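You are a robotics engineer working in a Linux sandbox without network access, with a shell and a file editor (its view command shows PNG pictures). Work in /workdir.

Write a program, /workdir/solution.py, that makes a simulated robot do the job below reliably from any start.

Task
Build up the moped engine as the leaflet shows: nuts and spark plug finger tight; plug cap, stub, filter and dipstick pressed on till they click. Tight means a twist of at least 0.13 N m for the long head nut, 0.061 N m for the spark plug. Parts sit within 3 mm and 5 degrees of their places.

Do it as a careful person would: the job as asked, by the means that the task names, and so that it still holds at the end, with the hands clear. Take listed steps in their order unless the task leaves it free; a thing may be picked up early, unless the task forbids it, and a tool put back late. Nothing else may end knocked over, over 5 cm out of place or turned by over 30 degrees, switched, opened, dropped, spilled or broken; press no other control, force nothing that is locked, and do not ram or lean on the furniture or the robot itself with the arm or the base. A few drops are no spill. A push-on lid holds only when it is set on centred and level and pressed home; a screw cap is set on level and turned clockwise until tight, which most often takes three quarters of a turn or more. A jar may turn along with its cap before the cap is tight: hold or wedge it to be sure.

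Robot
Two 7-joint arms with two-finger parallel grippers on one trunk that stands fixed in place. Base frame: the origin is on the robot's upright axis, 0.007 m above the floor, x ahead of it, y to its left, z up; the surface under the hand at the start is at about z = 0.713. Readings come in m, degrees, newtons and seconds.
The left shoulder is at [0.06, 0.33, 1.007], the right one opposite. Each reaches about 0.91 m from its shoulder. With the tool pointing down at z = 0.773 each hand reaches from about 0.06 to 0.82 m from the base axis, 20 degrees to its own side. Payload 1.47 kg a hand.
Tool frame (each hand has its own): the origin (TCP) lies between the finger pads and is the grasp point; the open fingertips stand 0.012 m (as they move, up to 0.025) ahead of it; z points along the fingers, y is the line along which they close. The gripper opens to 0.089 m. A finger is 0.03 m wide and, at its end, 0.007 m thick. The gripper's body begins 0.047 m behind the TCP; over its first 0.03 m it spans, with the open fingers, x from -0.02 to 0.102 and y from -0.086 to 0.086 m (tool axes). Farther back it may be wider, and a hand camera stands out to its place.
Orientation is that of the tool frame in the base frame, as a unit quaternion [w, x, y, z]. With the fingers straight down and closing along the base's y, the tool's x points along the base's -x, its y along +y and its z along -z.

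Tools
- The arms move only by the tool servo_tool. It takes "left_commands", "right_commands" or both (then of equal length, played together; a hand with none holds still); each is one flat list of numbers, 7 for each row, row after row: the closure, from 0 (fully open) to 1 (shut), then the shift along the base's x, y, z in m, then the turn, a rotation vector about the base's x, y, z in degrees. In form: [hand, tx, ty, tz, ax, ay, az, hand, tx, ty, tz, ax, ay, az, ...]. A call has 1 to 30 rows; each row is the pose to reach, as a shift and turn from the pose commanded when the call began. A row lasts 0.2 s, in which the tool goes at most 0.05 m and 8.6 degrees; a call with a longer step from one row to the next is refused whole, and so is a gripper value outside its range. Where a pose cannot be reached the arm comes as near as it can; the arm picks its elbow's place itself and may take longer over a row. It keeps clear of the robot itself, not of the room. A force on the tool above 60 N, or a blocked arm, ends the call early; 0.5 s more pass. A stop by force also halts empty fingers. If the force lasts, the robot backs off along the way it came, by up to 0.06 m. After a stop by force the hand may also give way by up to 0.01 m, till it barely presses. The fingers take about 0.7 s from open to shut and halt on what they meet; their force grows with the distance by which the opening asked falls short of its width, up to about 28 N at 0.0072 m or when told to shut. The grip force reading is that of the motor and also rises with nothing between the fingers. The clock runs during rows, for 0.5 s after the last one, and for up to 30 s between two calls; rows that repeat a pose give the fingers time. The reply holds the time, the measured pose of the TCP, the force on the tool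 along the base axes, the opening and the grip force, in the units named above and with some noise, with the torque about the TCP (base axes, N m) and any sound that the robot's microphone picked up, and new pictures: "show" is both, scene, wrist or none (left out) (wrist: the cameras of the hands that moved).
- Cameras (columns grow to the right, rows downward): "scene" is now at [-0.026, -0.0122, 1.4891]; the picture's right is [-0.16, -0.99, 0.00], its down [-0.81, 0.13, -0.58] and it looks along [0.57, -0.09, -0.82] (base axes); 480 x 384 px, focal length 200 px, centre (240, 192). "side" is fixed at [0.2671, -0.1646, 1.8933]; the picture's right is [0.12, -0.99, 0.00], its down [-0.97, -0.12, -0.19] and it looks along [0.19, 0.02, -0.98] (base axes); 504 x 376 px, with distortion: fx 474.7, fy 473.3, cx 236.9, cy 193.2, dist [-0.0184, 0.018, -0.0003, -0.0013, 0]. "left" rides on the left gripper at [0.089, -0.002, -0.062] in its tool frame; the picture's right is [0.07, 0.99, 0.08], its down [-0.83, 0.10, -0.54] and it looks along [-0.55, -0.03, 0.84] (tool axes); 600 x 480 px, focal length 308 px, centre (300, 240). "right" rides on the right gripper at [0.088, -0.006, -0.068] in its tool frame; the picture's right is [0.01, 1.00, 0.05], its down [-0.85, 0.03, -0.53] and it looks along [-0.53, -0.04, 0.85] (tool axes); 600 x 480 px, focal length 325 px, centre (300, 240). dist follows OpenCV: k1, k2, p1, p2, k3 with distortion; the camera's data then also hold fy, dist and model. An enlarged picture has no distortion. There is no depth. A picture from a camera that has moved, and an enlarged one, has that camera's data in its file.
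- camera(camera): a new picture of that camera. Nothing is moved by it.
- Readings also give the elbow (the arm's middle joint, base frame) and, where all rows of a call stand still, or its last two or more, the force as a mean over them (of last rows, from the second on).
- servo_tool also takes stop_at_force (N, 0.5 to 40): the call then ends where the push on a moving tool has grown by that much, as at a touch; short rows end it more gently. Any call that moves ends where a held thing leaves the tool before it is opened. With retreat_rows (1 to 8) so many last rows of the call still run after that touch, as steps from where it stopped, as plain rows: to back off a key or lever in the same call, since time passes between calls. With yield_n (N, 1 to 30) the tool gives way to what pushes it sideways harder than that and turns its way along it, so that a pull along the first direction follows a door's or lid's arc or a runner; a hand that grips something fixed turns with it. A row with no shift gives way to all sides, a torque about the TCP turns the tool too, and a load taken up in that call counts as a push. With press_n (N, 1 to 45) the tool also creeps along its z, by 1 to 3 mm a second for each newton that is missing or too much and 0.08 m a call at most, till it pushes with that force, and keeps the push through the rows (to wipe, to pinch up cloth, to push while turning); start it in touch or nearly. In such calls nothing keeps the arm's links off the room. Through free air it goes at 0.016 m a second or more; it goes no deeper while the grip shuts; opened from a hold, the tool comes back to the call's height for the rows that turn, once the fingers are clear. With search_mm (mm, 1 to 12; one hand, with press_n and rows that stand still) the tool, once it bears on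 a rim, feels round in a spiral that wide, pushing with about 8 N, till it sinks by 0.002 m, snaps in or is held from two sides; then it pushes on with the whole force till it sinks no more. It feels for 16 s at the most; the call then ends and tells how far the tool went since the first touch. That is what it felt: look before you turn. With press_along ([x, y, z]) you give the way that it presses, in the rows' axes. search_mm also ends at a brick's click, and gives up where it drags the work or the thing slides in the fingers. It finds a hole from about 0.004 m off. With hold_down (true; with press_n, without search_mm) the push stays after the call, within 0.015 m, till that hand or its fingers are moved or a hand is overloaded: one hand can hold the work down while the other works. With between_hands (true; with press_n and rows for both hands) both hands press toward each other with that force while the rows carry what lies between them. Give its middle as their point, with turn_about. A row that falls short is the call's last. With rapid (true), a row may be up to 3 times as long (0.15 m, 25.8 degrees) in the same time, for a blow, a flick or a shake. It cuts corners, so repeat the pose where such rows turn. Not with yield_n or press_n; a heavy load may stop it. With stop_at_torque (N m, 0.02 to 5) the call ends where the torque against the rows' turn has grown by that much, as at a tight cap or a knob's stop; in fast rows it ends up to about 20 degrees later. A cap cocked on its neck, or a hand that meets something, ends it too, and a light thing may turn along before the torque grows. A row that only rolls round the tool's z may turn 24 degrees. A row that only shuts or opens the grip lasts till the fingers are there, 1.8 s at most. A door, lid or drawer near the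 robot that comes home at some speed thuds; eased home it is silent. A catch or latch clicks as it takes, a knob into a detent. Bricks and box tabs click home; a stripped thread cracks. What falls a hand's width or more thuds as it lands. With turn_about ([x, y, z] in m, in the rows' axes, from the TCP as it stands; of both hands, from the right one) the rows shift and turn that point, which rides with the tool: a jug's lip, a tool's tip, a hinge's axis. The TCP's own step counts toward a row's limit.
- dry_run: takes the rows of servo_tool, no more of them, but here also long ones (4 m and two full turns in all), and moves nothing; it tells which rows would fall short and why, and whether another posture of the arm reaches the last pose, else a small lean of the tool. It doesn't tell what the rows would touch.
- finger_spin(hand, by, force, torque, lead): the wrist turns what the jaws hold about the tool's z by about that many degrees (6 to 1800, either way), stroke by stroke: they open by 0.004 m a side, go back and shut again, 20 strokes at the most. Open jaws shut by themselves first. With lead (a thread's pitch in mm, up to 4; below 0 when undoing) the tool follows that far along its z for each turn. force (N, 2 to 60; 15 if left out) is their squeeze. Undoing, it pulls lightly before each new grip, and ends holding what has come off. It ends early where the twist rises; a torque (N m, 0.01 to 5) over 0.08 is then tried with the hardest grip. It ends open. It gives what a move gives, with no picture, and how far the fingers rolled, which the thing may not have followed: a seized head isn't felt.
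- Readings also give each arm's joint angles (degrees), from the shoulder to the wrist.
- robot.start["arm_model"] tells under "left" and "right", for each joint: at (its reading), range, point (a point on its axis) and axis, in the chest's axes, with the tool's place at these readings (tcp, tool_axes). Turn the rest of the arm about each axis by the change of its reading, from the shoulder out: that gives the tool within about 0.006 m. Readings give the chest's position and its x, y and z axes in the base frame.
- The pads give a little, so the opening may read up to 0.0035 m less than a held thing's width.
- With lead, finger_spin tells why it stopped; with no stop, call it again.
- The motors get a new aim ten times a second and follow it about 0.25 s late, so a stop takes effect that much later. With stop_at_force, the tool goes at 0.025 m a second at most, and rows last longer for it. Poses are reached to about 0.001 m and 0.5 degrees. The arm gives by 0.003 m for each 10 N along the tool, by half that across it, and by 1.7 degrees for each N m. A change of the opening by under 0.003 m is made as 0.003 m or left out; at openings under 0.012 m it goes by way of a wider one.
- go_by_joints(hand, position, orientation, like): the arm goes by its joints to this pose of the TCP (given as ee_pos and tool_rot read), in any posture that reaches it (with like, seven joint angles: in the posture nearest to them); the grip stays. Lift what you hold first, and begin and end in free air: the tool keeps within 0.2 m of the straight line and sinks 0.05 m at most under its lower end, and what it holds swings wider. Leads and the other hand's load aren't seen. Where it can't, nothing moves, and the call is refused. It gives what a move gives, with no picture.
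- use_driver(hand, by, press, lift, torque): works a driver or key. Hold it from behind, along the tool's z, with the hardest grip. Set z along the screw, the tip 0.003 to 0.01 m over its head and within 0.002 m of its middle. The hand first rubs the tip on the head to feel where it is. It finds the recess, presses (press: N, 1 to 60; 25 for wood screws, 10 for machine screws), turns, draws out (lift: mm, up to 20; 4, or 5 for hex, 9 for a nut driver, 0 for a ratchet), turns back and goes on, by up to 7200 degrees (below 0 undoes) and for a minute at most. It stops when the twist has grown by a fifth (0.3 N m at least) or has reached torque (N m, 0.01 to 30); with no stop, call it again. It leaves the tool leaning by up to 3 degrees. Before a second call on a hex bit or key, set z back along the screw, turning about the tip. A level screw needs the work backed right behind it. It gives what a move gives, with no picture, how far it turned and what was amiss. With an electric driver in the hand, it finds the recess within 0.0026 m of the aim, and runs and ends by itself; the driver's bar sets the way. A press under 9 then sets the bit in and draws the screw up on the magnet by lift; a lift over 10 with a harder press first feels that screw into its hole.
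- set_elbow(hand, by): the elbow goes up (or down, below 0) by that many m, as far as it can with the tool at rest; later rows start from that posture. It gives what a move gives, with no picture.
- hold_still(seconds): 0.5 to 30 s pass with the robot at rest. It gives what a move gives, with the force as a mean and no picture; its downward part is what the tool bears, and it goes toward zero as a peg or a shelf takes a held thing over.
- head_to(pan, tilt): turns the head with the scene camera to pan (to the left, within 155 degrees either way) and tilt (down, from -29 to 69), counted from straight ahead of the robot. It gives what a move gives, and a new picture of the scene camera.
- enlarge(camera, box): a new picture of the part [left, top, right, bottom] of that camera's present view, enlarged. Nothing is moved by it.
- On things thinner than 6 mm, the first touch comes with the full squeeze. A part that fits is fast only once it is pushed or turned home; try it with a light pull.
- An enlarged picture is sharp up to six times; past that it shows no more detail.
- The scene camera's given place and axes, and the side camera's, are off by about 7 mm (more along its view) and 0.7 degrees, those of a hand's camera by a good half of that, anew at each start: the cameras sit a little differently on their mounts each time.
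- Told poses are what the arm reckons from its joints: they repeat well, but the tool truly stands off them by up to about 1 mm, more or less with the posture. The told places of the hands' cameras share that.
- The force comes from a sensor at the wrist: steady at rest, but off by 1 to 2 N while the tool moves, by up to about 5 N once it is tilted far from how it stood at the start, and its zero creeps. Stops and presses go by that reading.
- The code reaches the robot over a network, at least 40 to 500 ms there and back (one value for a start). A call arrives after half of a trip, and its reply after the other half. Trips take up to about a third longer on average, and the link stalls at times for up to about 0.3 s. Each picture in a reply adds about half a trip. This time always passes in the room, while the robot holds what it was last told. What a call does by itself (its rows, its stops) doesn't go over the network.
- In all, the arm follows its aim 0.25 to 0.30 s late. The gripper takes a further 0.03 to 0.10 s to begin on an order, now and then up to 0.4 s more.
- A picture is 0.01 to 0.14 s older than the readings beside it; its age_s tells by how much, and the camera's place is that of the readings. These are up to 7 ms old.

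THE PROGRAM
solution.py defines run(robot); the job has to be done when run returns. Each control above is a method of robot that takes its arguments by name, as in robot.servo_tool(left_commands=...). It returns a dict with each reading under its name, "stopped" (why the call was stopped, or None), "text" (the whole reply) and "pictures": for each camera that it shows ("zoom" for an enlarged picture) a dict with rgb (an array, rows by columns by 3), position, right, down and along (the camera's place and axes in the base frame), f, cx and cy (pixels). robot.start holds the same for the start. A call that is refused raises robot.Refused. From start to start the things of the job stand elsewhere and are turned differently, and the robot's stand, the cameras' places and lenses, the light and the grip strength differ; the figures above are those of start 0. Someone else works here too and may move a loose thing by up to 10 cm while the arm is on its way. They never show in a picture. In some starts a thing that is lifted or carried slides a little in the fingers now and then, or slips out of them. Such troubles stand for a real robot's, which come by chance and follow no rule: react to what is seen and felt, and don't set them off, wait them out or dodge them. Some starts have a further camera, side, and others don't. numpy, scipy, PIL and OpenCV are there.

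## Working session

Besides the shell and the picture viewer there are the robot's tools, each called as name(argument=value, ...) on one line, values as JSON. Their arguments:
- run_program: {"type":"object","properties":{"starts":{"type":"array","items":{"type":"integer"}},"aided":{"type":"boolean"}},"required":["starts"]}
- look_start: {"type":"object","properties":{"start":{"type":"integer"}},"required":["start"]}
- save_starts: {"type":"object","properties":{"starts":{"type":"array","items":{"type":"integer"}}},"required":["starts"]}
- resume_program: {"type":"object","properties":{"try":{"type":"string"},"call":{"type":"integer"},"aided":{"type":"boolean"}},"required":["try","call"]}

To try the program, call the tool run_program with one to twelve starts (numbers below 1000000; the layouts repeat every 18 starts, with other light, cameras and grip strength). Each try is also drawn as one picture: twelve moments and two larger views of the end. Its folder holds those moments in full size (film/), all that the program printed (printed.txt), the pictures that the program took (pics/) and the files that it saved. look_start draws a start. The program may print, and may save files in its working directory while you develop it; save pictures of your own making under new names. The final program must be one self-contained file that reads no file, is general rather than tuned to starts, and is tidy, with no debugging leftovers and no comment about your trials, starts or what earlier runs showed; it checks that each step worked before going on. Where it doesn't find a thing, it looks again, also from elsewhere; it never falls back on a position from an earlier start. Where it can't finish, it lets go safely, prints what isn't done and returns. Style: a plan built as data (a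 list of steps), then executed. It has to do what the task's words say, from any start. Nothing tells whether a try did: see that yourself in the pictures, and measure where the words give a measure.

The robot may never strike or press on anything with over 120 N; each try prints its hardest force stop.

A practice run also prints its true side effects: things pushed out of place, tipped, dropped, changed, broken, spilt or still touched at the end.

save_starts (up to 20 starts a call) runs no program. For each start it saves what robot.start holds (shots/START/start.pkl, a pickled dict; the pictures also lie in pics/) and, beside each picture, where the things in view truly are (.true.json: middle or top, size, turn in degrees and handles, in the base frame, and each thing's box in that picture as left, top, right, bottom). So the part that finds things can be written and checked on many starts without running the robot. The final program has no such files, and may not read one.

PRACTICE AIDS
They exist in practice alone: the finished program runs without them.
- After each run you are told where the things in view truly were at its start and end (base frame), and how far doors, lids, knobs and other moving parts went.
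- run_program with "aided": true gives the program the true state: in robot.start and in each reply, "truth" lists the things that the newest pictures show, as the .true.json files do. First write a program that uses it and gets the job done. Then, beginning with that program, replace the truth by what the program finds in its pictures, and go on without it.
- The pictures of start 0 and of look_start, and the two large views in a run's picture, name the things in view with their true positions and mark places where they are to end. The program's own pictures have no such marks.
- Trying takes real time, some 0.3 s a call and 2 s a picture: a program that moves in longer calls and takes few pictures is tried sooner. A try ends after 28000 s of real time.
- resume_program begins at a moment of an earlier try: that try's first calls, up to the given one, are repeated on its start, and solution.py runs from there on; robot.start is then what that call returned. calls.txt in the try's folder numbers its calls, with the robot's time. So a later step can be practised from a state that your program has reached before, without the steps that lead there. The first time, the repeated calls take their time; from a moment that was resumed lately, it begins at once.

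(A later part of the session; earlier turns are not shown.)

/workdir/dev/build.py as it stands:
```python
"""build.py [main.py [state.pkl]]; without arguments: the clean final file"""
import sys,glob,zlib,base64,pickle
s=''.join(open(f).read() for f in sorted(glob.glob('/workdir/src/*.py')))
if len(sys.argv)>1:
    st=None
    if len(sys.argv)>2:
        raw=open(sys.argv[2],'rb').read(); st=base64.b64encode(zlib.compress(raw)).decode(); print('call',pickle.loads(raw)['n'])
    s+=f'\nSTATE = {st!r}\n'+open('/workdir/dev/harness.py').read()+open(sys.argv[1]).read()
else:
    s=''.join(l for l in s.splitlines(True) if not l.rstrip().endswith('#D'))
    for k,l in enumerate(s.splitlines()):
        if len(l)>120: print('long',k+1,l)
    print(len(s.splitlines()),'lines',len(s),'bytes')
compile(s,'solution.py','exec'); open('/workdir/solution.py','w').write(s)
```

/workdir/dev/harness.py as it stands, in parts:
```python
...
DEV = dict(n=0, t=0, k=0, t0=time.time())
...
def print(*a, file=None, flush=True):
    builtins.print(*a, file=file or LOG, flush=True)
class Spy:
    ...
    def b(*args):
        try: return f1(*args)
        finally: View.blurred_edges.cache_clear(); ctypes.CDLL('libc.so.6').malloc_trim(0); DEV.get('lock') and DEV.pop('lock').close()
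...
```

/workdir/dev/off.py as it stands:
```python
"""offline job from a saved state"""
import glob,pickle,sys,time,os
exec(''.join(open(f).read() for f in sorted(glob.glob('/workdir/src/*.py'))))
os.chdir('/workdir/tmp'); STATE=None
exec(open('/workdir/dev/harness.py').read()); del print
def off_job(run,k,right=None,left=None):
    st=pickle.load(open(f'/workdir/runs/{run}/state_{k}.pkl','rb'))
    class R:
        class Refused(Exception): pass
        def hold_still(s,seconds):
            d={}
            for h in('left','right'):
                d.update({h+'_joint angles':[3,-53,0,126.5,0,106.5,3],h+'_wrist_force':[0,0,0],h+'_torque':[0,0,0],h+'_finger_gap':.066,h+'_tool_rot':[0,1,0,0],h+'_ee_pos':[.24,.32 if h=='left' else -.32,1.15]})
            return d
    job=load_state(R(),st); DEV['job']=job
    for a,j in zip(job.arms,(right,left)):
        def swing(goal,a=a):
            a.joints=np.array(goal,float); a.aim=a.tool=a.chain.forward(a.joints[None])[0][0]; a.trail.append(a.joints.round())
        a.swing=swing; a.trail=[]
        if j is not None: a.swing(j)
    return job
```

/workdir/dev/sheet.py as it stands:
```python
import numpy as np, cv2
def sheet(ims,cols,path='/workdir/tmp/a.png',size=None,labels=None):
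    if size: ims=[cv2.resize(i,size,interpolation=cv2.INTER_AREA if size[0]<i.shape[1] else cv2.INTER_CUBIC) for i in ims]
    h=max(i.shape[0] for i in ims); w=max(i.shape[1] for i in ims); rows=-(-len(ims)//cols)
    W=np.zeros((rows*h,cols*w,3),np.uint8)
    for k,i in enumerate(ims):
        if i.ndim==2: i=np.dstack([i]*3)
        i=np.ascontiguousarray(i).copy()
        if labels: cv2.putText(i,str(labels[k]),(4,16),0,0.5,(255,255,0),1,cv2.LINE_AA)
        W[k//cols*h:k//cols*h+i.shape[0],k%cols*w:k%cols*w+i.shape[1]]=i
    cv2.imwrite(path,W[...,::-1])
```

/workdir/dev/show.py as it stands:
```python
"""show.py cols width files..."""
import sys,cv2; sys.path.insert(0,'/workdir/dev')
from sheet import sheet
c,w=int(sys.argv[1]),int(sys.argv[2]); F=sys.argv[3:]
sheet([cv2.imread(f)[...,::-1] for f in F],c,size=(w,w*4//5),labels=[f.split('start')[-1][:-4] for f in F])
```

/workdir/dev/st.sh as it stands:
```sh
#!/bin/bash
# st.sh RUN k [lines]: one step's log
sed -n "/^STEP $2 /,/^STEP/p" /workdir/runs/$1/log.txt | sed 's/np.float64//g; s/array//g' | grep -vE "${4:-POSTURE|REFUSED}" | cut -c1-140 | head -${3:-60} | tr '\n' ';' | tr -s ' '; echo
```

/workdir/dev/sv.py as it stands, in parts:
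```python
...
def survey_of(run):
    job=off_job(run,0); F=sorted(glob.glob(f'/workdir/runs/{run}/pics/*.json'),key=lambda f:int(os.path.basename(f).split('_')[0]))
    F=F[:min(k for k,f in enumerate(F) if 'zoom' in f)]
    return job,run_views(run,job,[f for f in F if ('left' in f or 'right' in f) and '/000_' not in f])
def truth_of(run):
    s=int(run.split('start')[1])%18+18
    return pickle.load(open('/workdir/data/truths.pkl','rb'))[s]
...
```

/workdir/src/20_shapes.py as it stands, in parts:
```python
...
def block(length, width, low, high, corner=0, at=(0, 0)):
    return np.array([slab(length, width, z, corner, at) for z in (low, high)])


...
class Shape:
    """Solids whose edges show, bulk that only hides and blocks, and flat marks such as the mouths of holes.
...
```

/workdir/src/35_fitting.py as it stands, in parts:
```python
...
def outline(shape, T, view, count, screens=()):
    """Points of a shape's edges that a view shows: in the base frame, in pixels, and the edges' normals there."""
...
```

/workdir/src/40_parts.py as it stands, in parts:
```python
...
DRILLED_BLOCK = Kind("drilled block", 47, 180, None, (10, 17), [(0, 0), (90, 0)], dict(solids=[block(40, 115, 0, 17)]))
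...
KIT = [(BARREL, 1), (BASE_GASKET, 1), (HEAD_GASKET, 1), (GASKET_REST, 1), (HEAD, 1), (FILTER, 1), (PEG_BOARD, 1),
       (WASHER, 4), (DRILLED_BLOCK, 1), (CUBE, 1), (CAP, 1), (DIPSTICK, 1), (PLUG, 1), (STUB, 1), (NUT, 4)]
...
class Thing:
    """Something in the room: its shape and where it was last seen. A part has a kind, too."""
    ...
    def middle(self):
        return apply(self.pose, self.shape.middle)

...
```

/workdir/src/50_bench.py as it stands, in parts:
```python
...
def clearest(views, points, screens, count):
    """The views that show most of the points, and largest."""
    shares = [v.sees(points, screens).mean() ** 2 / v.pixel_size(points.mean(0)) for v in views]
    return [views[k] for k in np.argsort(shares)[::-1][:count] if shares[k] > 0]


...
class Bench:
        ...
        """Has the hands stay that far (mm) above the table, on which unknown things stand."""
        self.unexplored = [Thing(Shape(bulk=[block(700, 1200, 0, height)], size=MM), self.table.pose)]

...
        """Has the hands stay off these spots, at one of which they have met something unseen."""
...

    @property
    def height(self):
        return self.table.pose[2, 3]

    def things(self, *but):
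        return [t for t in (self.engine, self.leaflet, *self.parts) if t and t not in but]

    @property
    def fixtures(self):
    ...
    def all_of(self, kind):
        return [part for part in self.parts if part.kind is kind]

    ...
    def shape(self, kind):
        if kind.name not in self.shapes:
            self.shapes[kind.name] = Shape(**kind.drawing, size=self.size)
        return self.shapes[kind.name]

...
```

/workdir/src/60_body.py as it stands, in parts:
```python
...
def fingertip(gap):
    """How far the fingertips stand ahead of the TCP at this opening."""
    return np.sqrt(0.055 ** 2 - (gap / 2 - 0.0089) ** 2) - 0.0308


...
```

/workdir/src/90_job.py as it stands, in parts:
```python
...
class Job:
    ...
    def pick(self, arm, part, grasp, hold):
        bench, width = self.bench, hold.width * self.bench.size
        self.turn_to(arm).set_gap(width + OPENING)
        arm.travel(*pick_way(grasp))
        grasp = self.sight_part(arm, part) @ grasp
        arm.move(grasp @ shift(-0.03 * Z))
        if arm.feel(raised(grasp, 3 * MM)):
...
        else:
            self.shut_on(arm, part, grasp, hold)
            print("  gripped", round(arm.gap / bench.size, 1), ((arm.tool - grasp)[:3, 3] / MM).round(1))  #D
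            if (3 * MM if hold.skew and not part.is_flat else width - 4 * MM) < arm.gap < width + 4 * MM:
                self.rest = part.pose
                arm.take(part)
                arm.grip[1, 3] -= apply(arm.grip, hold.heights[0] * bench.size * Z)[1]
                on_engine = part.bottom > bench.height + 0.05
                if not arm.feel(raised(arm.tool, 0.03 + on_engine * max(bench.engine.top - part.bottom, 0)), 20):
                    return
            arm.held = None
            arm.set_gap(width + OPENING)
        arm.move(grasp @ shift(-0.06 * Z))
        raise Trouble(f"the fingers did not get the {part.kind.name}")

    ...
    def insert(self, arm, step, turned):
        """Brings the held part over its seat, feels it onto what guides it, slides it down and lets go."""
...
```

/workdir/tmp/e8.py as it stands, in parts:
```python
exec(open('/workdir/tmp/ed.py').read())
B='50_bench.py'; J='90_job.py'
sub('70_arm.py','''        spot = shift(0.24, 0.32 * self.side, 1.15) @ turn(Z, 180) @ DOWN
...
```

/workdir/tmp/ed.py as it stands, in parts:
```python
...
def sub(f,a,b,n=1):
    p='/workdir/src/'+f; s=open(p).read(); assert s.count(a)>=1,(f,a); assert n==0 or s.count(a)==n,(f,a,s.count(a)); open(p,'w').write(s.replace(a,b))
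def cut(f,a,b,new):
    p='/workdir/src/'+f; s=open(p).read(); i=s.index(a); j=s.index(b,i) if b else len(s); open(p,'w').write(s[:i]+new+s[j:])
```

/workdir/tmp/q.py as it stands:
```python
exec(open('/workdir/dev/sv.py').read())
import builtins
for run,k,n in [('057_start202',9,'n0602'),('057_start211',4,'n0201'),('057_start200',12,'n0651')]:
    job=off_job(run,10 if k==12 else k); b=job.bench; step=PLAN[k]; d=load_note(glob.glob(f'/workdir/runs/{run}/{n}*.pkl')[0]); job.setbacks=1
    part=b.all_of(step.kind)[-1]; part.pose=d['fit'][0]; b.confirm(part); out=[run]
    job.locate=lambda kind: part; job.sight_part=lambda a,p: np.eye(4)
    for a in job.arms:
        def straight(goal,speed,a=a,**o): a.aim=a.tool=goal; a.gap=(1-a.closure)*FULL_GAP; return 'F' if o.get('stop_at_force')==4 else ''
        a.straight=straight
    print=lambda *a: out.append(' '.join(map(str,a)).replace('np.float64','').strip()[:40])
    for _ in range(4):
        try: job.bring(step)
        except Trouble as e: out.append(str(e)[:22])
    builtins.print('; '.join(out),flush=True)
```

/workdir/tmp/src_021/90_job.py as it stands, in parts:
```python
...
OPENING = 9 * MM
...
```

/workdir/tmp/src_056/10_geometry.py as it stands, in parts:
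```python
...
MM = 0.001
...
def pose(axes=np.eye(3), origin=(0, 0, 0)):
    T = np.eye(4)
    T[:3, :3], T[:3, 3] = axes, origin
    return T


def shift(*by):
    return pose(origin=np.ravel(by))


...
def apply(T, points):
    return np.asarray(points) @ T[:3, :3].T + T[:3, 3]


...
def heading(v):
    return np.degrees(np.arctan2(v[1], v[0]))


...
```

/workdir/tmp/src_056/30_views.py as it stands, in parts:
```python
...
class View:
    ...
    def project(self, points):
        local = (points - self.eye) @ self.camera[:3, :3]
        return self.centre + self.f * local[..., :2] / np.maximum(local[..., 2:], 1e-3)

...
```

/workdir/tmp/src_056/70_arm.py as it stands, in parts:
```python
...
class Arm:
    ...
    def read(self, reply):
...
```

```bash
cd /workdir && export OMP_NUM_THREADS=1 && cat > tmp/e1.py <<'E'
exec(open('/workdir/tmp/ed.py').read())
cut('50_bench.py','    def keep_off(','    @property','''    def keep_off(self, spots, top):
        """Has the hands stay off these spots, at one of which they have met something unseen."""
        post = Shape(bulk=[block(8, 8, -30, 0)], size=MM)
        self.unexplored += [Thing(post, shift(*spot[:2], top)) for spot in spots]

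''')
sub('90_job.py','''            bench.keep_off(apply(grasp, [(0, y, fingertip(width)) for y in np.multiply((-1, 1), width / 2 + OPENING)]))
''','''            tips = [(0, side * (width / 2 + OPENING), fingertip(width)) for side in (-1, 1)]
            bench.keep_off(apply(grasp, tips), part.top)
''')
E
python tmp/e1.py; python tmp/q.py
```

```text
057_start202; plan 0 ((1.09), 'right', 54, 36, array([; the fingers did not ge; plan 0 None; aside 90 90 0.18 right 10; the fingers did not ge; plan 0 None; drag (240, 0) [-49.  -9.]; plan 0 ((1.04), 'right', 54, 36, array([; the fingers did not ge; plan 0 ((1.14), 'right', 54, 36, array([; the fingers did not ge
057_start211; plan 0 ((0.25), 'right', 5, 10, array([-; the fingers did not ge; plan 0 None; aside 6 0 0.97 left 35; the fingers did not ge; plan 0 None; aside 6 0 1.09 left 25; the fingers did not ge; plan 0 None; aside 6 0 1.11 left 25; the fingers did not ge
057_start200; plan 0 None; aside 95 90 0.11 right 10; the fingers did not ge; plan 0 None; aside 95 60 0.67 left 0; the fingers did not ge; plan 0 None; drag (0, 0) [-17. -47.]; plan 0 ((2.88), 'right', 10, 85, array([; aside 95 0 1.11 right 10; the fingers did not ge; plan 0 None; aside 95 60 1.26 left 30; the fingers did not ge
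```

```bash
cd /workdir && python dev/build.py && cp solution.py tmp/clean_058.py && cp -r src tmp/src_058 && python -c "import ast;ast.parse(open('solution.py').read())" && grep -c "" solution.py && grep -n "#D\|note(" solution.py | head -3; awk 'length>120' solution.py | head -3; free -m | head -2
```

```text
2097 lines 109179 bytes
2097
               total        used        free      shared  buff/cache   available
Mem:            3984         448        3362          13         469        3536
```

run_program(starts=[131,132,133,134,135,136,137,138])

```text
start 131: the program ran to its end; ended at 1874 s after 667 calls; force stops 0; side effects: none; picture: runs/058_start131/film.png
truly, at the start (base frame, m): base gasket middle [0.325, 0.4, 0.734], turned -88.0 degrees; finned cylinder barrel middle [0.525, 0.297, 0.749], turned 117.0 degrees; copper head gasket middle [0.353, 0.303, 0.734], turned -76.0 degrees; cylinder head middle [0.55, 0.458, 0.733], turned -18.0 degrees; thick washer middle [0.38, -0.114, 0.734], turned 120.0 degrees; thick washer middle [0.379, -0.157, 0.734], turned -90.0 degrees; thick washer middle [0.378, -0.201, 0.734], turned -82.0 degrees; thick washer middle [0.377, -0.244, 0.734], turned 70.0 degrees; long head nut middle [0.329, 0.162, 0.724], turned -172.0 degrees; long head nut middle [0.318, -0.007, 0.724], turned -134.0 degrees; long head nut middle [0.43, -0.276, 0.724], turned 137.0 degrees; long head nut middle [0.313, -0.203, 0.724], turned 50.0 degrees; spark plug middle [0.363, 0.065, 0.725], turned -144.0 degrees; spark plug cap middle [0.464, -0.314, 0.727], turned -8.0 degrees; intake stub middle [0.559, -0.33, 0.731], turned -89.0 degrees; air filter middle [0.6, 0.04, 0.739], turned 58.0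 degrees
truly, at the end (base frame, m): base gasket middle [0.49, 0.166, 0.813], turned -86.0 degrees; finned cylinder barrel middle [0.49, 0.166, 0.845], turned 94.0 degrees; copper head gasket middle [0.491, 0.166, 0.876], turned -86.0 degrees; cylinder head middle [0.49, 0.166, 0.892], turned -86.0 degrees; thick washer middle [0.47, 0.142, 0.9], turned 175.0 degrees; thick washer middle [0.467, 0.186, 0.9], turned -70.0 degrees; thick washer middle [0.509, 0.189, 0.9], turned -4.0 degrees; thick washer middle [0.512, 0.144, 0.9], turned 86.0 degrees; long head nut middle [0.509, 0.189, 0.914], turned 24.0 degrees; long head nut middle [0.468, 0.187, 0.914], turned -1.0 degrees; long head nut middle [0.471, 0.141, 0.914], turned 159.0 degrees; long head nut middle [0.512, 0.144, 0.914], turned 117.0 degrees; spark plug middle [0.49, 0.166, 0.918], turned 17.0 degrees; spark plug cap middle [0.49, 0.166, 0.953], turned -71.0 degrees; intake stub middle [0.495, 0.084, 0.807], turned -122.0 degrees; air filter middle [0.495, 0.084, 0.834], turned -24.0 degrees
Setback: the head nut slipped out.
The engine is built up.

start 132: the program ran to its end; ended at 1867 s after 720 calls; force stops 0; side effects: none; picture: runs/058_start132/film.png
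truly, at the start (base frame, m): base gasket middle [0.409, 0.309, 0.73], turned -71.0 degrees; finned cylinder barrel middle [0.361, 0.17, 0.748], turned 145.0 degrees; copper head gasket middle [0.386, 0.417, 0.73], turned 114.0 degrees; cylinder head middle [0.547, 0.326, 0.73], turned -109.0 degrees; thick washer middle [0.341, -0.02, 0.732], turned 70.0 degrees; thick washer middle [0.333, -0.065, 0.732], turned -117.0 degrees; thick washer middle [0.32, -0.11, 0.732], turned 63.0 degrees; thick washer middle [0.31, -0.157, 0.732], turned -105.0 degrees; long head nut middle [0.408, -0.158, 0.721], turned -26.0 degrees; long head nut middle [0.399, 0.016, 0.721], turned -127.0 degrees; long head nut middle [0.604, 0.037, 0.721], turned 3.0 degrees; long head nut middle [0.586, -0.059, 0.721], turned -63.0 degrees; spark plug middle [0.648, 0.122, 0.722], turned 84.0 degrees; spark plug cap middle [0.566, -0.351, 0.724], turned 99.0 degrees; intake stub middle [0.345, 0.055, 0.729], turned -118.0 degrees; air filter middle [0.674, -0.23, 0.737], turned -112.0 degrees
truly, at the end (base frame, m): base gasket middle [0.503, 0.127, 0.817], turned -92.0 degrees; finned cylinder barrel middle [0.503, 0.127, 0.852], turned 88.0 degrees; copper head gasket middle [0.504, 0.127, 0.886], turned 89.0 degrees; cylinder head middle [0.504, 0.127, 0.903], turned -91.0 degrees; thick washer middle [0.527, 0.152, 0.912], turned 140.0 degrees; thick washer middle [0.48, 0.104, 0.912], turned -75.0 degrees; thick washer middle [0.525, 0.102, 0.912], turned 109.0 degrees; thick washer middle [0.482, 0.153, 0.912], turned 142.0 degrees; long head nut middle [0.48, 0.104, 0.927], turned -77.0 degrees; long head nut middle [0.525, 0.103, 0.927], turned 53.0 degrees; long head nut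 middle [0.481, 0.153, 0.927], turned -52.0 degrees; long head nut middle [0.526, 0.152, 0.927], turned -50.0 degrees; spark plug middle [0.504, 0.127, 0.931], turned 163.0 degrees; spark plug cap middle [0.504, 0.127, 0.969], turned -77.0 degrees; intake stub middle [0.5, 0.04, 0.811], turned 106.0 degrees; air filter middle [0.5, 0.04, 0.84], turned -76.0 degrees
Setback: the left arm has no free way.
The engine is built up.

start 133: the program ran to its end; ended at 1976 s after 731 calls; force stops 0; side effects: eng block was pushed out of place; picture: runs/058_start133/film.png
truly, at the start (base frame, m): base gasket middle [0.468, 0.23, 0.745], turned -87.0 degrees; finned cylinder barrel middle [0.69, 0.031, 0.763], turned -176.0 degrees; copper head gasket middle [0.475, 0.121, 0.745], turned -87.0 degrees; cylinder head middle [0.697, 0.196, 0.745], turned -115.0 degrees; thick washer middle [0.457, -0.168, 0.747], turned -90.0 degrees; thick washer middle [0.456, -0.215, 0.747], turned -90.0 degrees; thick washer middle [0.456, -0.263, 0.747], turned -90.0 degrees; thick washer middle [0.456, -0.31, 0.747], turned -90.0 degrees; long head nut middle [0.741, -0.345, 0.735], turned -143.0 degrees; long head nut middle [0.444, -0.103, 0.735], turned 160.0 degrees; long head nut middle [0.398, -0.072, 0.735], turned 152.0 degrees; long head nut middle [0.495, -0.109, 0.735], turned -60.0 degrees; spark plug middle [0.644, -0.275, 0.737], turned -51.0 degrees; spark plug cap middle [0.483, -0.001, 0.739], turned 43.0 degrees; intake stub middle [0.432, -0.532, 0.744], turned -79.0 degrees; air filter middle [0.584, -0.527, 0.752], turned -124.0 degrees
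truly, at the end (base frame, m): base gasket middle [0.576, -0.027, 0.832], turned -88.0 degrees; finned cylinder barrel middle [0.576, -0.026, 0.867], turned 91.0 degrees; copper head gasket middle [0.574, -0.026, 0.902], turned -89.0 degrees; cylinder head middle [0.575, -0.026, 0.919], turned 91.0 degrees; thick washer middle [0.598, -0.001, 0.927], turned -127.0 degrees; thick washer middle [0.553, -0.002, 0.927], turned -145.0 degrees; thick washer middle [0.554, -0.051, 0.927], turned -33.0 degrees; long head nut middle [0.598, -0.001, 0.943], turned 162.0 degrees; long head nut middle [0.552, -0.002, 0.943], turned 169.0 degrees; long head nut middle [0.554, -0.051, 0.943], turned 34.0 degrees; long head nut middle [0.599, -0.05, 0.943], turned 38.0 degrees; spark plug middle [0.575, -0.026, 0.947], turned 120.0 degrees; spark plug cap middle [0.575, -0.026, 0.985], turned 111.0 degrees; intake stub middle [0.578, -0.114, 0.826], turned -73.0 degrees; air filter middle [0.578, -0.114, 0.856], turned -144.0 degrees; oil dipstick middle [0.579, -0.17, 0.816], turned -170.0 degrees
Setback: the dipstick has been moved.
Setback: the fingers did not get the dipstick.
The engine is built up.

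start 134: the program ran to its end; ended at 2119 s after 750 calls; force stops 0; side effects: none; picture: runs/058_start134/film.png
truly, at the start (base frame, m): base gasket middle [0.41, 0.363, 0.739], turned -96.0 degrees; finned cylinder barrel middle [0.523, 0.327, 0.756], turned 93.0 degrees; copper head gasket middle [0.414, 0.248, 0.739], turned 87.0 degrees; cylinder head middle [0.688, 0.414, 0.739], turned -91.0 degrees; thick washer middle [0.455, -0.105, 0.741], turned -122.0 degrees; thick washer middle [0.433, -0.148, 0.741], turned -111.0 degrees; thick washer middle [0.411, -0.188, 0.741], turned -119.0 degrees; thick washer middle [0.39, -0.231, 0.741], turned -129.0 degrees; long head nut middle [0.594, -0.147, 0.729], turned 135.0 degrees; long head nut middle [0.614, -0.208, 0.729], turned -72.0 degrees; long head nut middle [0.403, -0.031, 0.729], turned 80.0 degrees; long head nut middle [0.355, -0.168, 0.729], turned -156.0 degrees; spark plug middle [0.341, 0.186, 0.731], turned 35.0 degrees; spark plug cap middle [0.651, 0.032, 0.733], turned -31.0 degrees; intake stub middle [0.345, 0.048, 0.737], turned 53.0 degrees; air filter middle [0.605, -0.067, 0.746], turned -120.0 degrees
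truly, at the end (base frame, m): base gasket middle [0.538, 0.131, 0.826], turned -88.0 degrees; finned cylinder barrel middle [0.538, 0.13, 0.86], turned 92.0 degrees; copper head gasket middle [0.538, 0.131, 0.895], turned 91.0 degrees; cylinder head middle [0.538, 0.13, 0.912], turned -88.0 degrees; thick washer middle [0.559, 0.155, 0.92], turned -76.0 degrees; long head nut middle [0.515, 0.105, 0.936], turned 97.0 degrees; long head nut middle [0.559, 0.156, 0.936], turned 76.0 degrees; long head nut middle [0.56, 0.106, 0.936], turned 73.0 degrees; long head nut middle [0.514, 0.154, 0.936], turned 101.0 degrees; spark plug middle [0.538, 0.13, 0.94], turned -105.0 degrees; spark plug cap middle [0.538, 0.13, 0.978], turned 37.0 degrees; intake stub middle [0.54, 0.042, 0.819], turned -67.0 degrees; air filter middle [0.54, 0.042, 0.849], turned -105.0 degrees; oil dipstick middle [0.542, -0.013, 0.809], turned -74.0 degrees
Setback: the fingers did not get the head nut.
Setback: the head nut does not go on.
The engine is built up.

start 135: the program ran to its end; ended at 2070 s after 727 calls; force stops 0; side effects: none; picture: runs/058_start135/film.png
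truly, at the start (base frame, m): base gasket middle [0.493, -0.323, 0.743], turned 100.0 degrees; finned cylinder barrel middle [0.472, 0.03, 0.758], turned -175.0 degrees; copper head gasket middle [0.467, -0.219, 0.743], turned -80.0 degrees; cylinder head middle [0.723, 0.374, 0.741], turned -146.0 degrees; thick washer middle [0.587, 0.368, 0.743], turned 53.0 degrees; thick washer middle [0.565, 0.326, 0.743], turned 40.0 degrees; thick washer middle [0.542, 0.285, 0.743], turned 63.0 degrees; thick washer middle [0.522, 0.245, 0.743], turned -114.0 degrees; long head nut middle [0.76, -0.298, 0.732], turned -63.0 degrees; long head nut middle [0.571, -0.408, 0.732], turned 64.0 degrees; long head nut middle [0.433, -0.454, 0.732], turned 154.0 degrees; long head nut middle [0.73, -0.485, 0.732], turned 46.0 degrees; spark plug middle [0.441, -0.127, 0.734], turned -9.0 degrees; spark plug cap middle [0.724, -0.363, 0.735], turned 16.0 degrees; intake stub middle [0.451, -0.05, 0.74], turned -164.0 degrees; air filter middle [0.655, -0.264, 0.748], turned 157.0 degrees
truly, at the end (base frame, m): base gasket middle [0.633, 0.008, 0.826], turned -97.0 degrees; finned cylinder barrel middle [0.633, 0.009, 0.859], turned -96.0 degrees; copper head gasket middle [0.633, 0.009, 0.893], turned -96.0 degrees; cylinder head middle [0.633, 0.009, 0.91], turned 84.0 degrees; thick washer middle [0.608, -0.013, 0.918], turned 94.0 degrees; thick washer middle [0.657, 0.03, 0.918], turned 58.0 degrees; thick washer middle [0.613, 0.035, 0.918], turned 111.0 degrees; thick washer middle [0.651, -0.018, 0.918], turned -63.0 degrees; long head nut middle [0.613, 0.035, 0.933], turned -168.0 degrees; long head nut middle [0.656, 0.03, 0.933], turned -126.0 degrees; long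 head nut middle [0.607, -0.013, 0.933], turned 70.0 degrees; long head nut middle [0.651, -0.018, 0.933], turned 74.0 degrees; spark plug middle [0.633, 0.009, 0.937], turned -44.0 degrees; spark plug cap middle [0.633, 0.009, 0.974], turned -100.0 degrees; intake stub middle [0.622, -0.077, 0.82], turned 87.0 degrees; air filter middle [0.622, -0.077, 0.848], turned 175.0 degrees
Setback: the fingers did not get the head nut.
The engine is built up.

start 136: the program ran to its end; ended at 1930 s after 662 calls; force stops 0; side effects: none; picture: runs/058_start136/film.png
truly, at the start (base frame, m): base gasket middle [0.442, 0.165, 0.736], turned -48.0 degrees; finned cylinder barrel middle [0.7, 0.463, 0.75], turned -159.0 degrees; copper head gasket middle [0.418, 0.268, 0.736], turned -90.0 degrees; cylinder head middle [0.665, 0.283, 0.734], turned 6.0 degrees; thick washer middle [0.475, -0.198, 0.736], turned 66.0 degrees; thick washer middle [0.477, -0.241, 0.736], turned -101.0 degrees; thick washer middle [0.48, -0.284, 0.736], turned -104.0 degrees; thick washer middle [0.481, -0.328, 0.736], turned 106.0 degrees; long head nut middle [0.458, 0.076, 0.725], turned 89.0 degrees; long head nut middle [0.544, -0.104, 0.725], turned -151.0 degrees; long head nut middle [0.72, 0.093, 0.725], turned 18.0 degrees; long head nut middle [0.777, -0.373, 0.725], turned -97.0 degrees; spark plug middle [0.738, -0.182, 0.727], turned 88.0 degrees; spark plug cap middle [0.531, -0.292, 0.729], turned 141.0 degrees; intake stub middle [0.77, -0.091, 0.733], turned -79.0 degrees; air filter middle [0.483, -0.033, 0.741], turned -37.0 degrees
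truly, at the end (base frame, m): base gasket middle [0.629, 0.032, 0.814], turned 95.0 degrees; finned cylinder barrel middle [0.629, 0.033, 0.846], turned 94.0 degrees; copper head gasket middle [0.628, 0.033, 0.877], turned -86.0 degrees; cylinder head middle [0.629, 0.033, 0.893], turned -85.0 degrees; thick washer middle [0.647, 0.057, 0.901], turned 44.0 degrees; thick washer middle [0.651, 0.012, 0.901], turned -140.0 degrees; thick washer middle [0.606, 0.053, 0.901], turned 134.0 degrees; thick washer middle [0.61, 0.008, 0.901], turned 90.0 degrees; long head nut middle [0.647, 0.057, 0.915], turned 10.0 degrees; long head nut middle [0.651, 0.012, 0.915], turned -87.0 degrees; long head nut middle [0.606, 0.053, 0.915], turned 45.0 degrees; long head nut middle [0.61, 0.009, 0.915], turned -37.0 degrees; spark plug middle [0.629, 0.033, 0.919], turned -67.0 degrees; spark plug cap middle [0.629, 0.033, 0.953], turned -145.0 degrees; intake stub middle [0.635, -0.048, 0.808], turned -42.0 degrees; air filter middle [0.635, -0.048, 0.835], turned -3.0 degrees
The engine is built up.

start 137: the program ran to its end; ended at 2042 s after 681 calls; force stops 0; side effects: none; picture: runs/058_start137/film.png
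truly, at the start (base frame, m): base gasket middle [0.315, 0.262, 0.736], turned -76.0 degrees; finned cylinder barrel middle [0.44, 0.23, 0.75], turned 5.0 degrees; copper head gasket middle [0.34, 0.163, 0.736], turned -76.0 degrees; cylinder head middle [0.63, 0.399, 0.734], turned 56.0 degrees; thick washer middle [0.35, -0.221, 0.736], turned -93.0 degrees; thick washer middle [0.347, -0.265, 0.736], turned -93.0 degrees; thick washer middle [0.345, -0.309, 0.736], turned -93.0 degrees; thick washer middle [0.343, -0.352, 0.736], turned -93.0 degrees; long head nut middle [0.548, -0.328, 0.725], turned 106.0 degrees; long head nut middle [0.467, -0.341, 0.725], turned -52.0 degrees; long head nut middle [0.393, 0.039, 0.725], turned 100.0 degrees; long head nut middle [0.403, -0.03, 0.725], turned -63.0 degrees; spark plug middle [0.422, -0.211, 0.727], turned -120.0 degrees; spark plug cap middle [0.406, -0.105, 0.728], turned -125.0 degrees; intake stub middle [0.575, -0.415, 0.732], turned 88.0 degrees; air filter middle [0.649, -0.037, 0.741], turned -31.0 degrees
truly, at the end (base frame, m): base gasket middle [0.503, 0.066, 0.815], turned -85.0 degrees; finned cylinder barrel middle [0.503, 0.066, 0.847], turned -85.0 degrees; copper head gasket middle [0.503, 0.066, 0.879], turned -84.0 degrees; cylinder head middle [0.503, 0.066, 0.895], turned 96.0 degrees; thick washer middle [0.483, 0.041, 0.903], turned -39.0 degrees; thick washer middle [0.479, 0.087, 0.903], turned -60.0 degrees; thick washer middle [0.525, 0.045, 0.903], turned 41.0 degrees; thick washer middle [0.521, 0.091, 0.903], turned -147.0 degrees; long head nut middle [0.525, 0.045, 0.917], turned 31.0 degrees; long head nut middle [0.483, 0.041, 0.917], turned 48.0 degrees; long head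 nut middle [0.479, 0.087, 0.917], turned -13.0 degrees; long head nut middle [0.521, 0.091, 0.917], turned 8.0 degrees; spark plug middle [0.503, 0.066, 0.921], turned 141.0 degrees; spark plug cap middle [0.503, 0.066, 0.956], turned 53.0 degrees; intake stub middle [0.51, -0.016, 0.809], turned 105.0 degrees; air filter middle [0.51, -0.016, 0.836], turned 140.0 degrees
The engine is built up.

start 138: the program ran to its end; ended at 1916 s after 756 calls; force stops 0; side effects: none; picture: runs/058_start138/film.png
truly, at the start (base frame, m): base gasket middle [0.37, 0.358, 0.732], turned -79.0 degrees; finned cylinder barrel middle [0.334, 0.015, 0.747], turned 173.0 degrees; copper head gasket middle [0.391, 0.248, 0.732], turned -79.0 degrees; cylinder head middle [0.604, 0.249, 0.731], turned -86.0 degrees; thick washer middle [0.271, -0.059, 0.733], turned -84.0 degrees; thick washer middle [0.276, -0.102, 0.733], turned -84.0 degrees; thick washer middle [0.28, -0.145, 0.733], turned -84.0 degrees; thick washer middle [0.285, -0.189, 0.733], turned -84.0 degrees; long head nut middle [0.633, 0.015, 0.722], turned -179.0 degrees; long head nut middle [0.507, -0.134, 0.722], turned 111.0 degrees; long head nut middle [0.504, -0.222, 0.722], turned 132.0 degrees; long head nut middle [0.568, -0.122, 0.722], turned -6.0 degrees; spark plug middle [0.402, -0.417, 0.723], turned -166.0 degrees; spark plug cap middle [0.597, -0.032, 0.725], turned -112.0 degrees; intake stub middle [0.369, -0.074, 0.729], turned -76.0 degrees; air filter middle [0.593, -0.179, 0.737], turned -21.0 degrees
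truly, at the end (base frame, m): base gasket middle [0.491, 0.071, 0.811], turned -96.0 degrees; finned cylinder barrel middle [0.49, 0.072, 0.843], turned -96.0 degrees; copper head gasket middle [0.491, 0.071, 0.874], turned -96.0 degrees; cylinder head middle [0.491, 0.071, 0.89], turned -96.0 degrees; thick washer middle [0.472, 0.096, 0.898], turned -21.0 degrees; thick washer middle [0.508, 0.047, 0.898], turned -58.0 degrees; thick washer middle [0.467, 0.052, 0.898], turned -47.0 degrees; thick washer middle [0.513, 0.092, 0.898], turned -74.0 degrees; long head nut middle [0.472, 0.097, 0.912], turned 46.0 degrees; long head nut middle [0.513, 0.092, 0.912], turned 57.0 degrees; long head nut middle [0.467, 0.052, 0.912], turned -1.0 degrees; long head nut middle [0.508, 0.047, 0.912], turned -131.0 degrees; spark plug middle [0.491, 0.071, 0.916], turned 129.0 degrees; spark plug cap middle [0.491, 0.071, 0.951], turned -66.0 degrees; intake stub middle [0.481, -0.009, 0.805], turned 145.0 degrees; air filter middle [0.481, -0.009, 0.832], turned -70.0 degrees
Setback: the head nut does not go on.
The engine is built up.
```

```bash
cd /workdir; bash dev/st.sh 057_start205 15 30 "POSTURE|REFUSED|_engine"; python dev/show.py 4 420 $(ls runs/057_start205/n09[0-6]*.jpg | sed -n '2,9p')
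```

```text
STEP 15 dipstick call 908 t 2080.2 real 2543; n0912_162_locate 0.78 [ 0.4 -0.1 0. ] ; plan 0 ((1.92), 'right', 10, 80, ([-3., 0., 42.])); aside 90 0 0.48 right 10; n0915_163_hover 0.72 [ 1.1 -0.8 -0.1] ; gripped 21.0 [-0. -0. 0.4]; n0921_164_grip 0.70 [-0.2 0.3 0.3] [-0. 0.2 0.2]; DROPPED 59 [ 0.685 -0.139 0.045];Setback: dropped.; n0925_165_locate 0.00 [-8.6 4.9 0. ] ; n0928_166_again 0.31 [-6.5 14.3 3.8] ; lies 85.3 4.2; leads [((0.63), ([ 0.65 , -0.074, 0.741])), ((0.35), ([ 0.668, -0.111, 0.78 ])), ((0.22), ([ 0.654, -0.12 , 0.736]))]; n0940_167_locate 0.76 [ 0.4 -0.7 0. ] ; n0943_168_again 0.75 [ 0.4 -0.7 -0.4] ; lies 89.7 -0.4; plan 0 ((1.37), 'right', 30, 60, ([-7., -0., 44.])); aside 90 0 0.45 right 20; n0947_169_hover 0.69 [ 0.7 -1.2 -0. ] ; gripped 21.0 [ 0.5 -0.3 -0.1]; n0953_170_grip 0.69 [-0.3 -0.2 -0.3] [-0.1 0. -0.3]; n0957_171_grip 0.62 [ 0.7 -0.3 1.6] [-0.1 2.4 -0.3]; [958] row 17 (right hand): F; n0965_172_locate 0.72 [-0.1 0.7 0. ] ; n0968_173_again 0.74 [-0.1 0.7 -0.4] ; lies 89.1 -0.3; plan 0 ((0.93), 'right', 54, 35, ([-9., 0., 43.])); n0973_174_hover 0.73 [-0.2 -0.3 -0. ] ; gripped 20.7 [ 0.2 -0.5 -0.3]; n0982_175_grip 0.71 [-4. -0.1 1.3] [ 0.2 -3.5 -0. ];
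```

View /workdir/tmp/a.png

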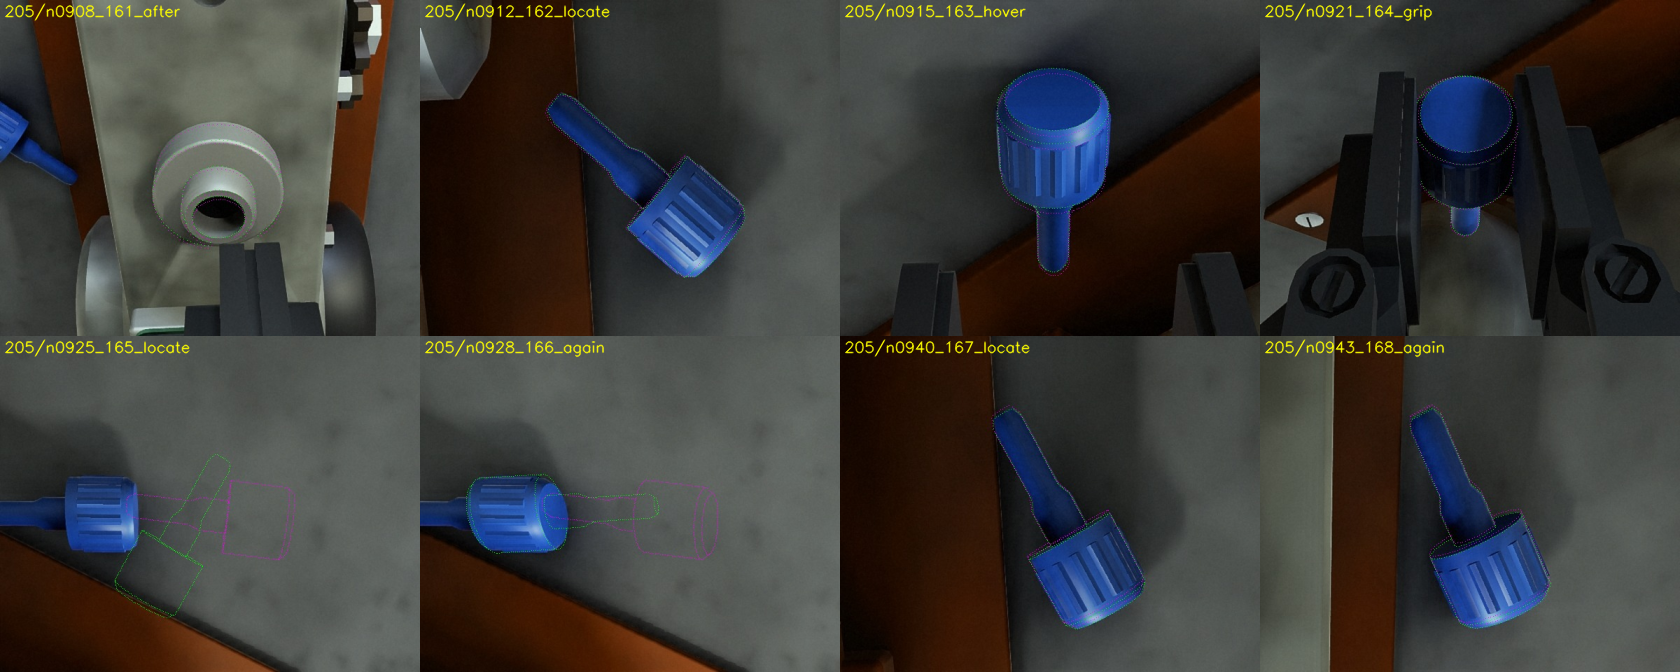

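```bash
cd /workdir && export OMP_NUM_THREADS=1 && cat > tmp/q.py <<'E'
exec(open('/workdir/dev/sv.py').read())
RUNS=[r.split('/')[-2] for r in sorted(glob.glob('/workdir/runs/0[345]*/state_0.pkl'))]
n=0
for run in RUNS:
    st=pickle.load(open(f'/workdir/runs/{run}/state_0.pkl','rb')); T=truth_of(run); out=[]; n+=1
    for kind,c in KIT:
        P=[Thing(Shape(**kind.drawing,size=s),p,kind) for nm,s,p in st['parts'] if nm==kind.name]
        if len(P)<c: out.append(f'{kind.name} {len(P)}/{c}')
        if not kind.ring and P:
            L=int(run.split('start')[1])%18; DEV.setdefault((L,kind.name),[]).append((run,P[0].middle[:2].round(3),round(P[0].tilt),round(heading(P[0].pose[:,1])%kind.period)))
    if out: __builtins__.print(run,int(run.split('start')[1])%18,out)
for (k,v) in sorted((k,v) for k,v in DEV.items() if isinstance(k,tuple)):
    m=np.median([x[1] for x in v],0); t=np.median([x[2] for x in v])
    bad=[x for x in v if norm(x[1]-m)>0.012 or x[2]!=t]
    if bad or k==(7,'drilled block'): __builtins__.print(k,len(v),m,t,bad)
__builtins__.print(n)
E
python tmp/q.py; ls runs/058_start133/pics | grep png | sort -n | tail -42 | tr '\n' ' '
```

```text
(7, 'drilled block') 3 [ 0.566 -0.324] 0.0 [('038_start97', array([ 0.578, -0.325]), 0, 92), ('050_start25', array([ 0.527, -0.147]), 0, 91), ('057_start205', array([ 0.566, -0.324]), 90, 91)]
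(10, 'drilled block') 3 [ 0.657 -0.3  ] 0.0 [('032_start64', array([ 0.649, -0.306]), 90, 131)]
68
632_zoom.png 638_zoom.png 641_zoom.png 644_zoom.png 647_zoom.png 651_zoom.png 662_right.png 665_right.png 667_right.png 669_right.png 671_right.png 673_right.png 675_right.png 677_right.png 681_left.png 683_left.png 685_left.png 687_left.png 689_left.png 691_left.png 693_left.png 695_left.png 701_zoom.png 704_zoom.png 707_zoom.png 713_zoom.png 715_zoom.png 721_zoom.png 724_zoom.png 727_zoom.png 735_zoom.png 736_zoom.png 740_zoom.png 746_zoom.png 752_zoom.png 755_zoom.png 758_zoom.png 767_zoom.png 768_zoom.png 772_zoom.png 778_zoom.png 789_zoom.png 
```

```bash
cd /workdir && export OMP_NUM_THREADS=1 && cat > tmp/q.py <<'E'
exec(open('/workdir/dev/sv.py').read())
sys.path.insert(0,'/workdir/dev'); from sheet import sheet
T=pickle.load(open('/workdir/data/truths.pkl','rb'))
print(sorted({t['name'] for s in T for t in T[s]}))
for s in range(18,36): print(s%18,[(t['centre'],t['size'],t['yaw'],t['tilt']) for t in T[s] if t['name']=='drilled wooden block'])
ims=[]
for run in ('057_start205','038_start97','032_start64','057_start200'):
    job,V=survey_of(run); b=job.bench; p=b.all_of(DRILLED_BLOCK)[0]
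    for v in clearest(V,apply(p.pose,p.shape.corners),b.fixtures,4):
        im=cv2.resize(v.rgb,None,fx=3,fy=3,interpolation=cv2.INTER_CUBIC)
        for u,w in outline(p.shape,p.pose,v,300)[1]*3: im[int(w),int(u)]=(0,255,0)
        c=(v.project(p.middle)*3).astype(int).clip(240,(1560,1200)); ims.append(im[c[1]-190:c[1]+190,c[0]-240:c[0]+240])
sheet(ims,4,size=(380,300))
E
python tmp/q.py
```

```text
['air filter', 'base gasket', 'copper head gasket', 'cylinder head', 'dipstick block', 'drilled wooden block', 'finned cylinder barrel', 'gasket rest', 'intake stub', 'leaflet', 'long head nut', 'oil dipstick', 'spark plug', 'spark plug cap', 'thick washer', 'washer peg board']
0 []
1 []
2 []
3 []
4 []
5 [([0.481, -0.101, 0.725], [0.108, 0.038, 0.016], -83.0, 0)]
6 []
7 []
8 []
9 []
10 []
11 [([0.515, -0.229, 0.727], [0.109, 0.038, 0.016], -84.0, 0)]
12 []
13 []
14 [([0.573, -0.237, 0.72], [0.116, 0.04, 0.017], -88.0, 0)]
15 []
16 []
17 [([0.528, 0.162, 0.731], [0.121, 0.042, 0.018], 79.0, 0)]
```

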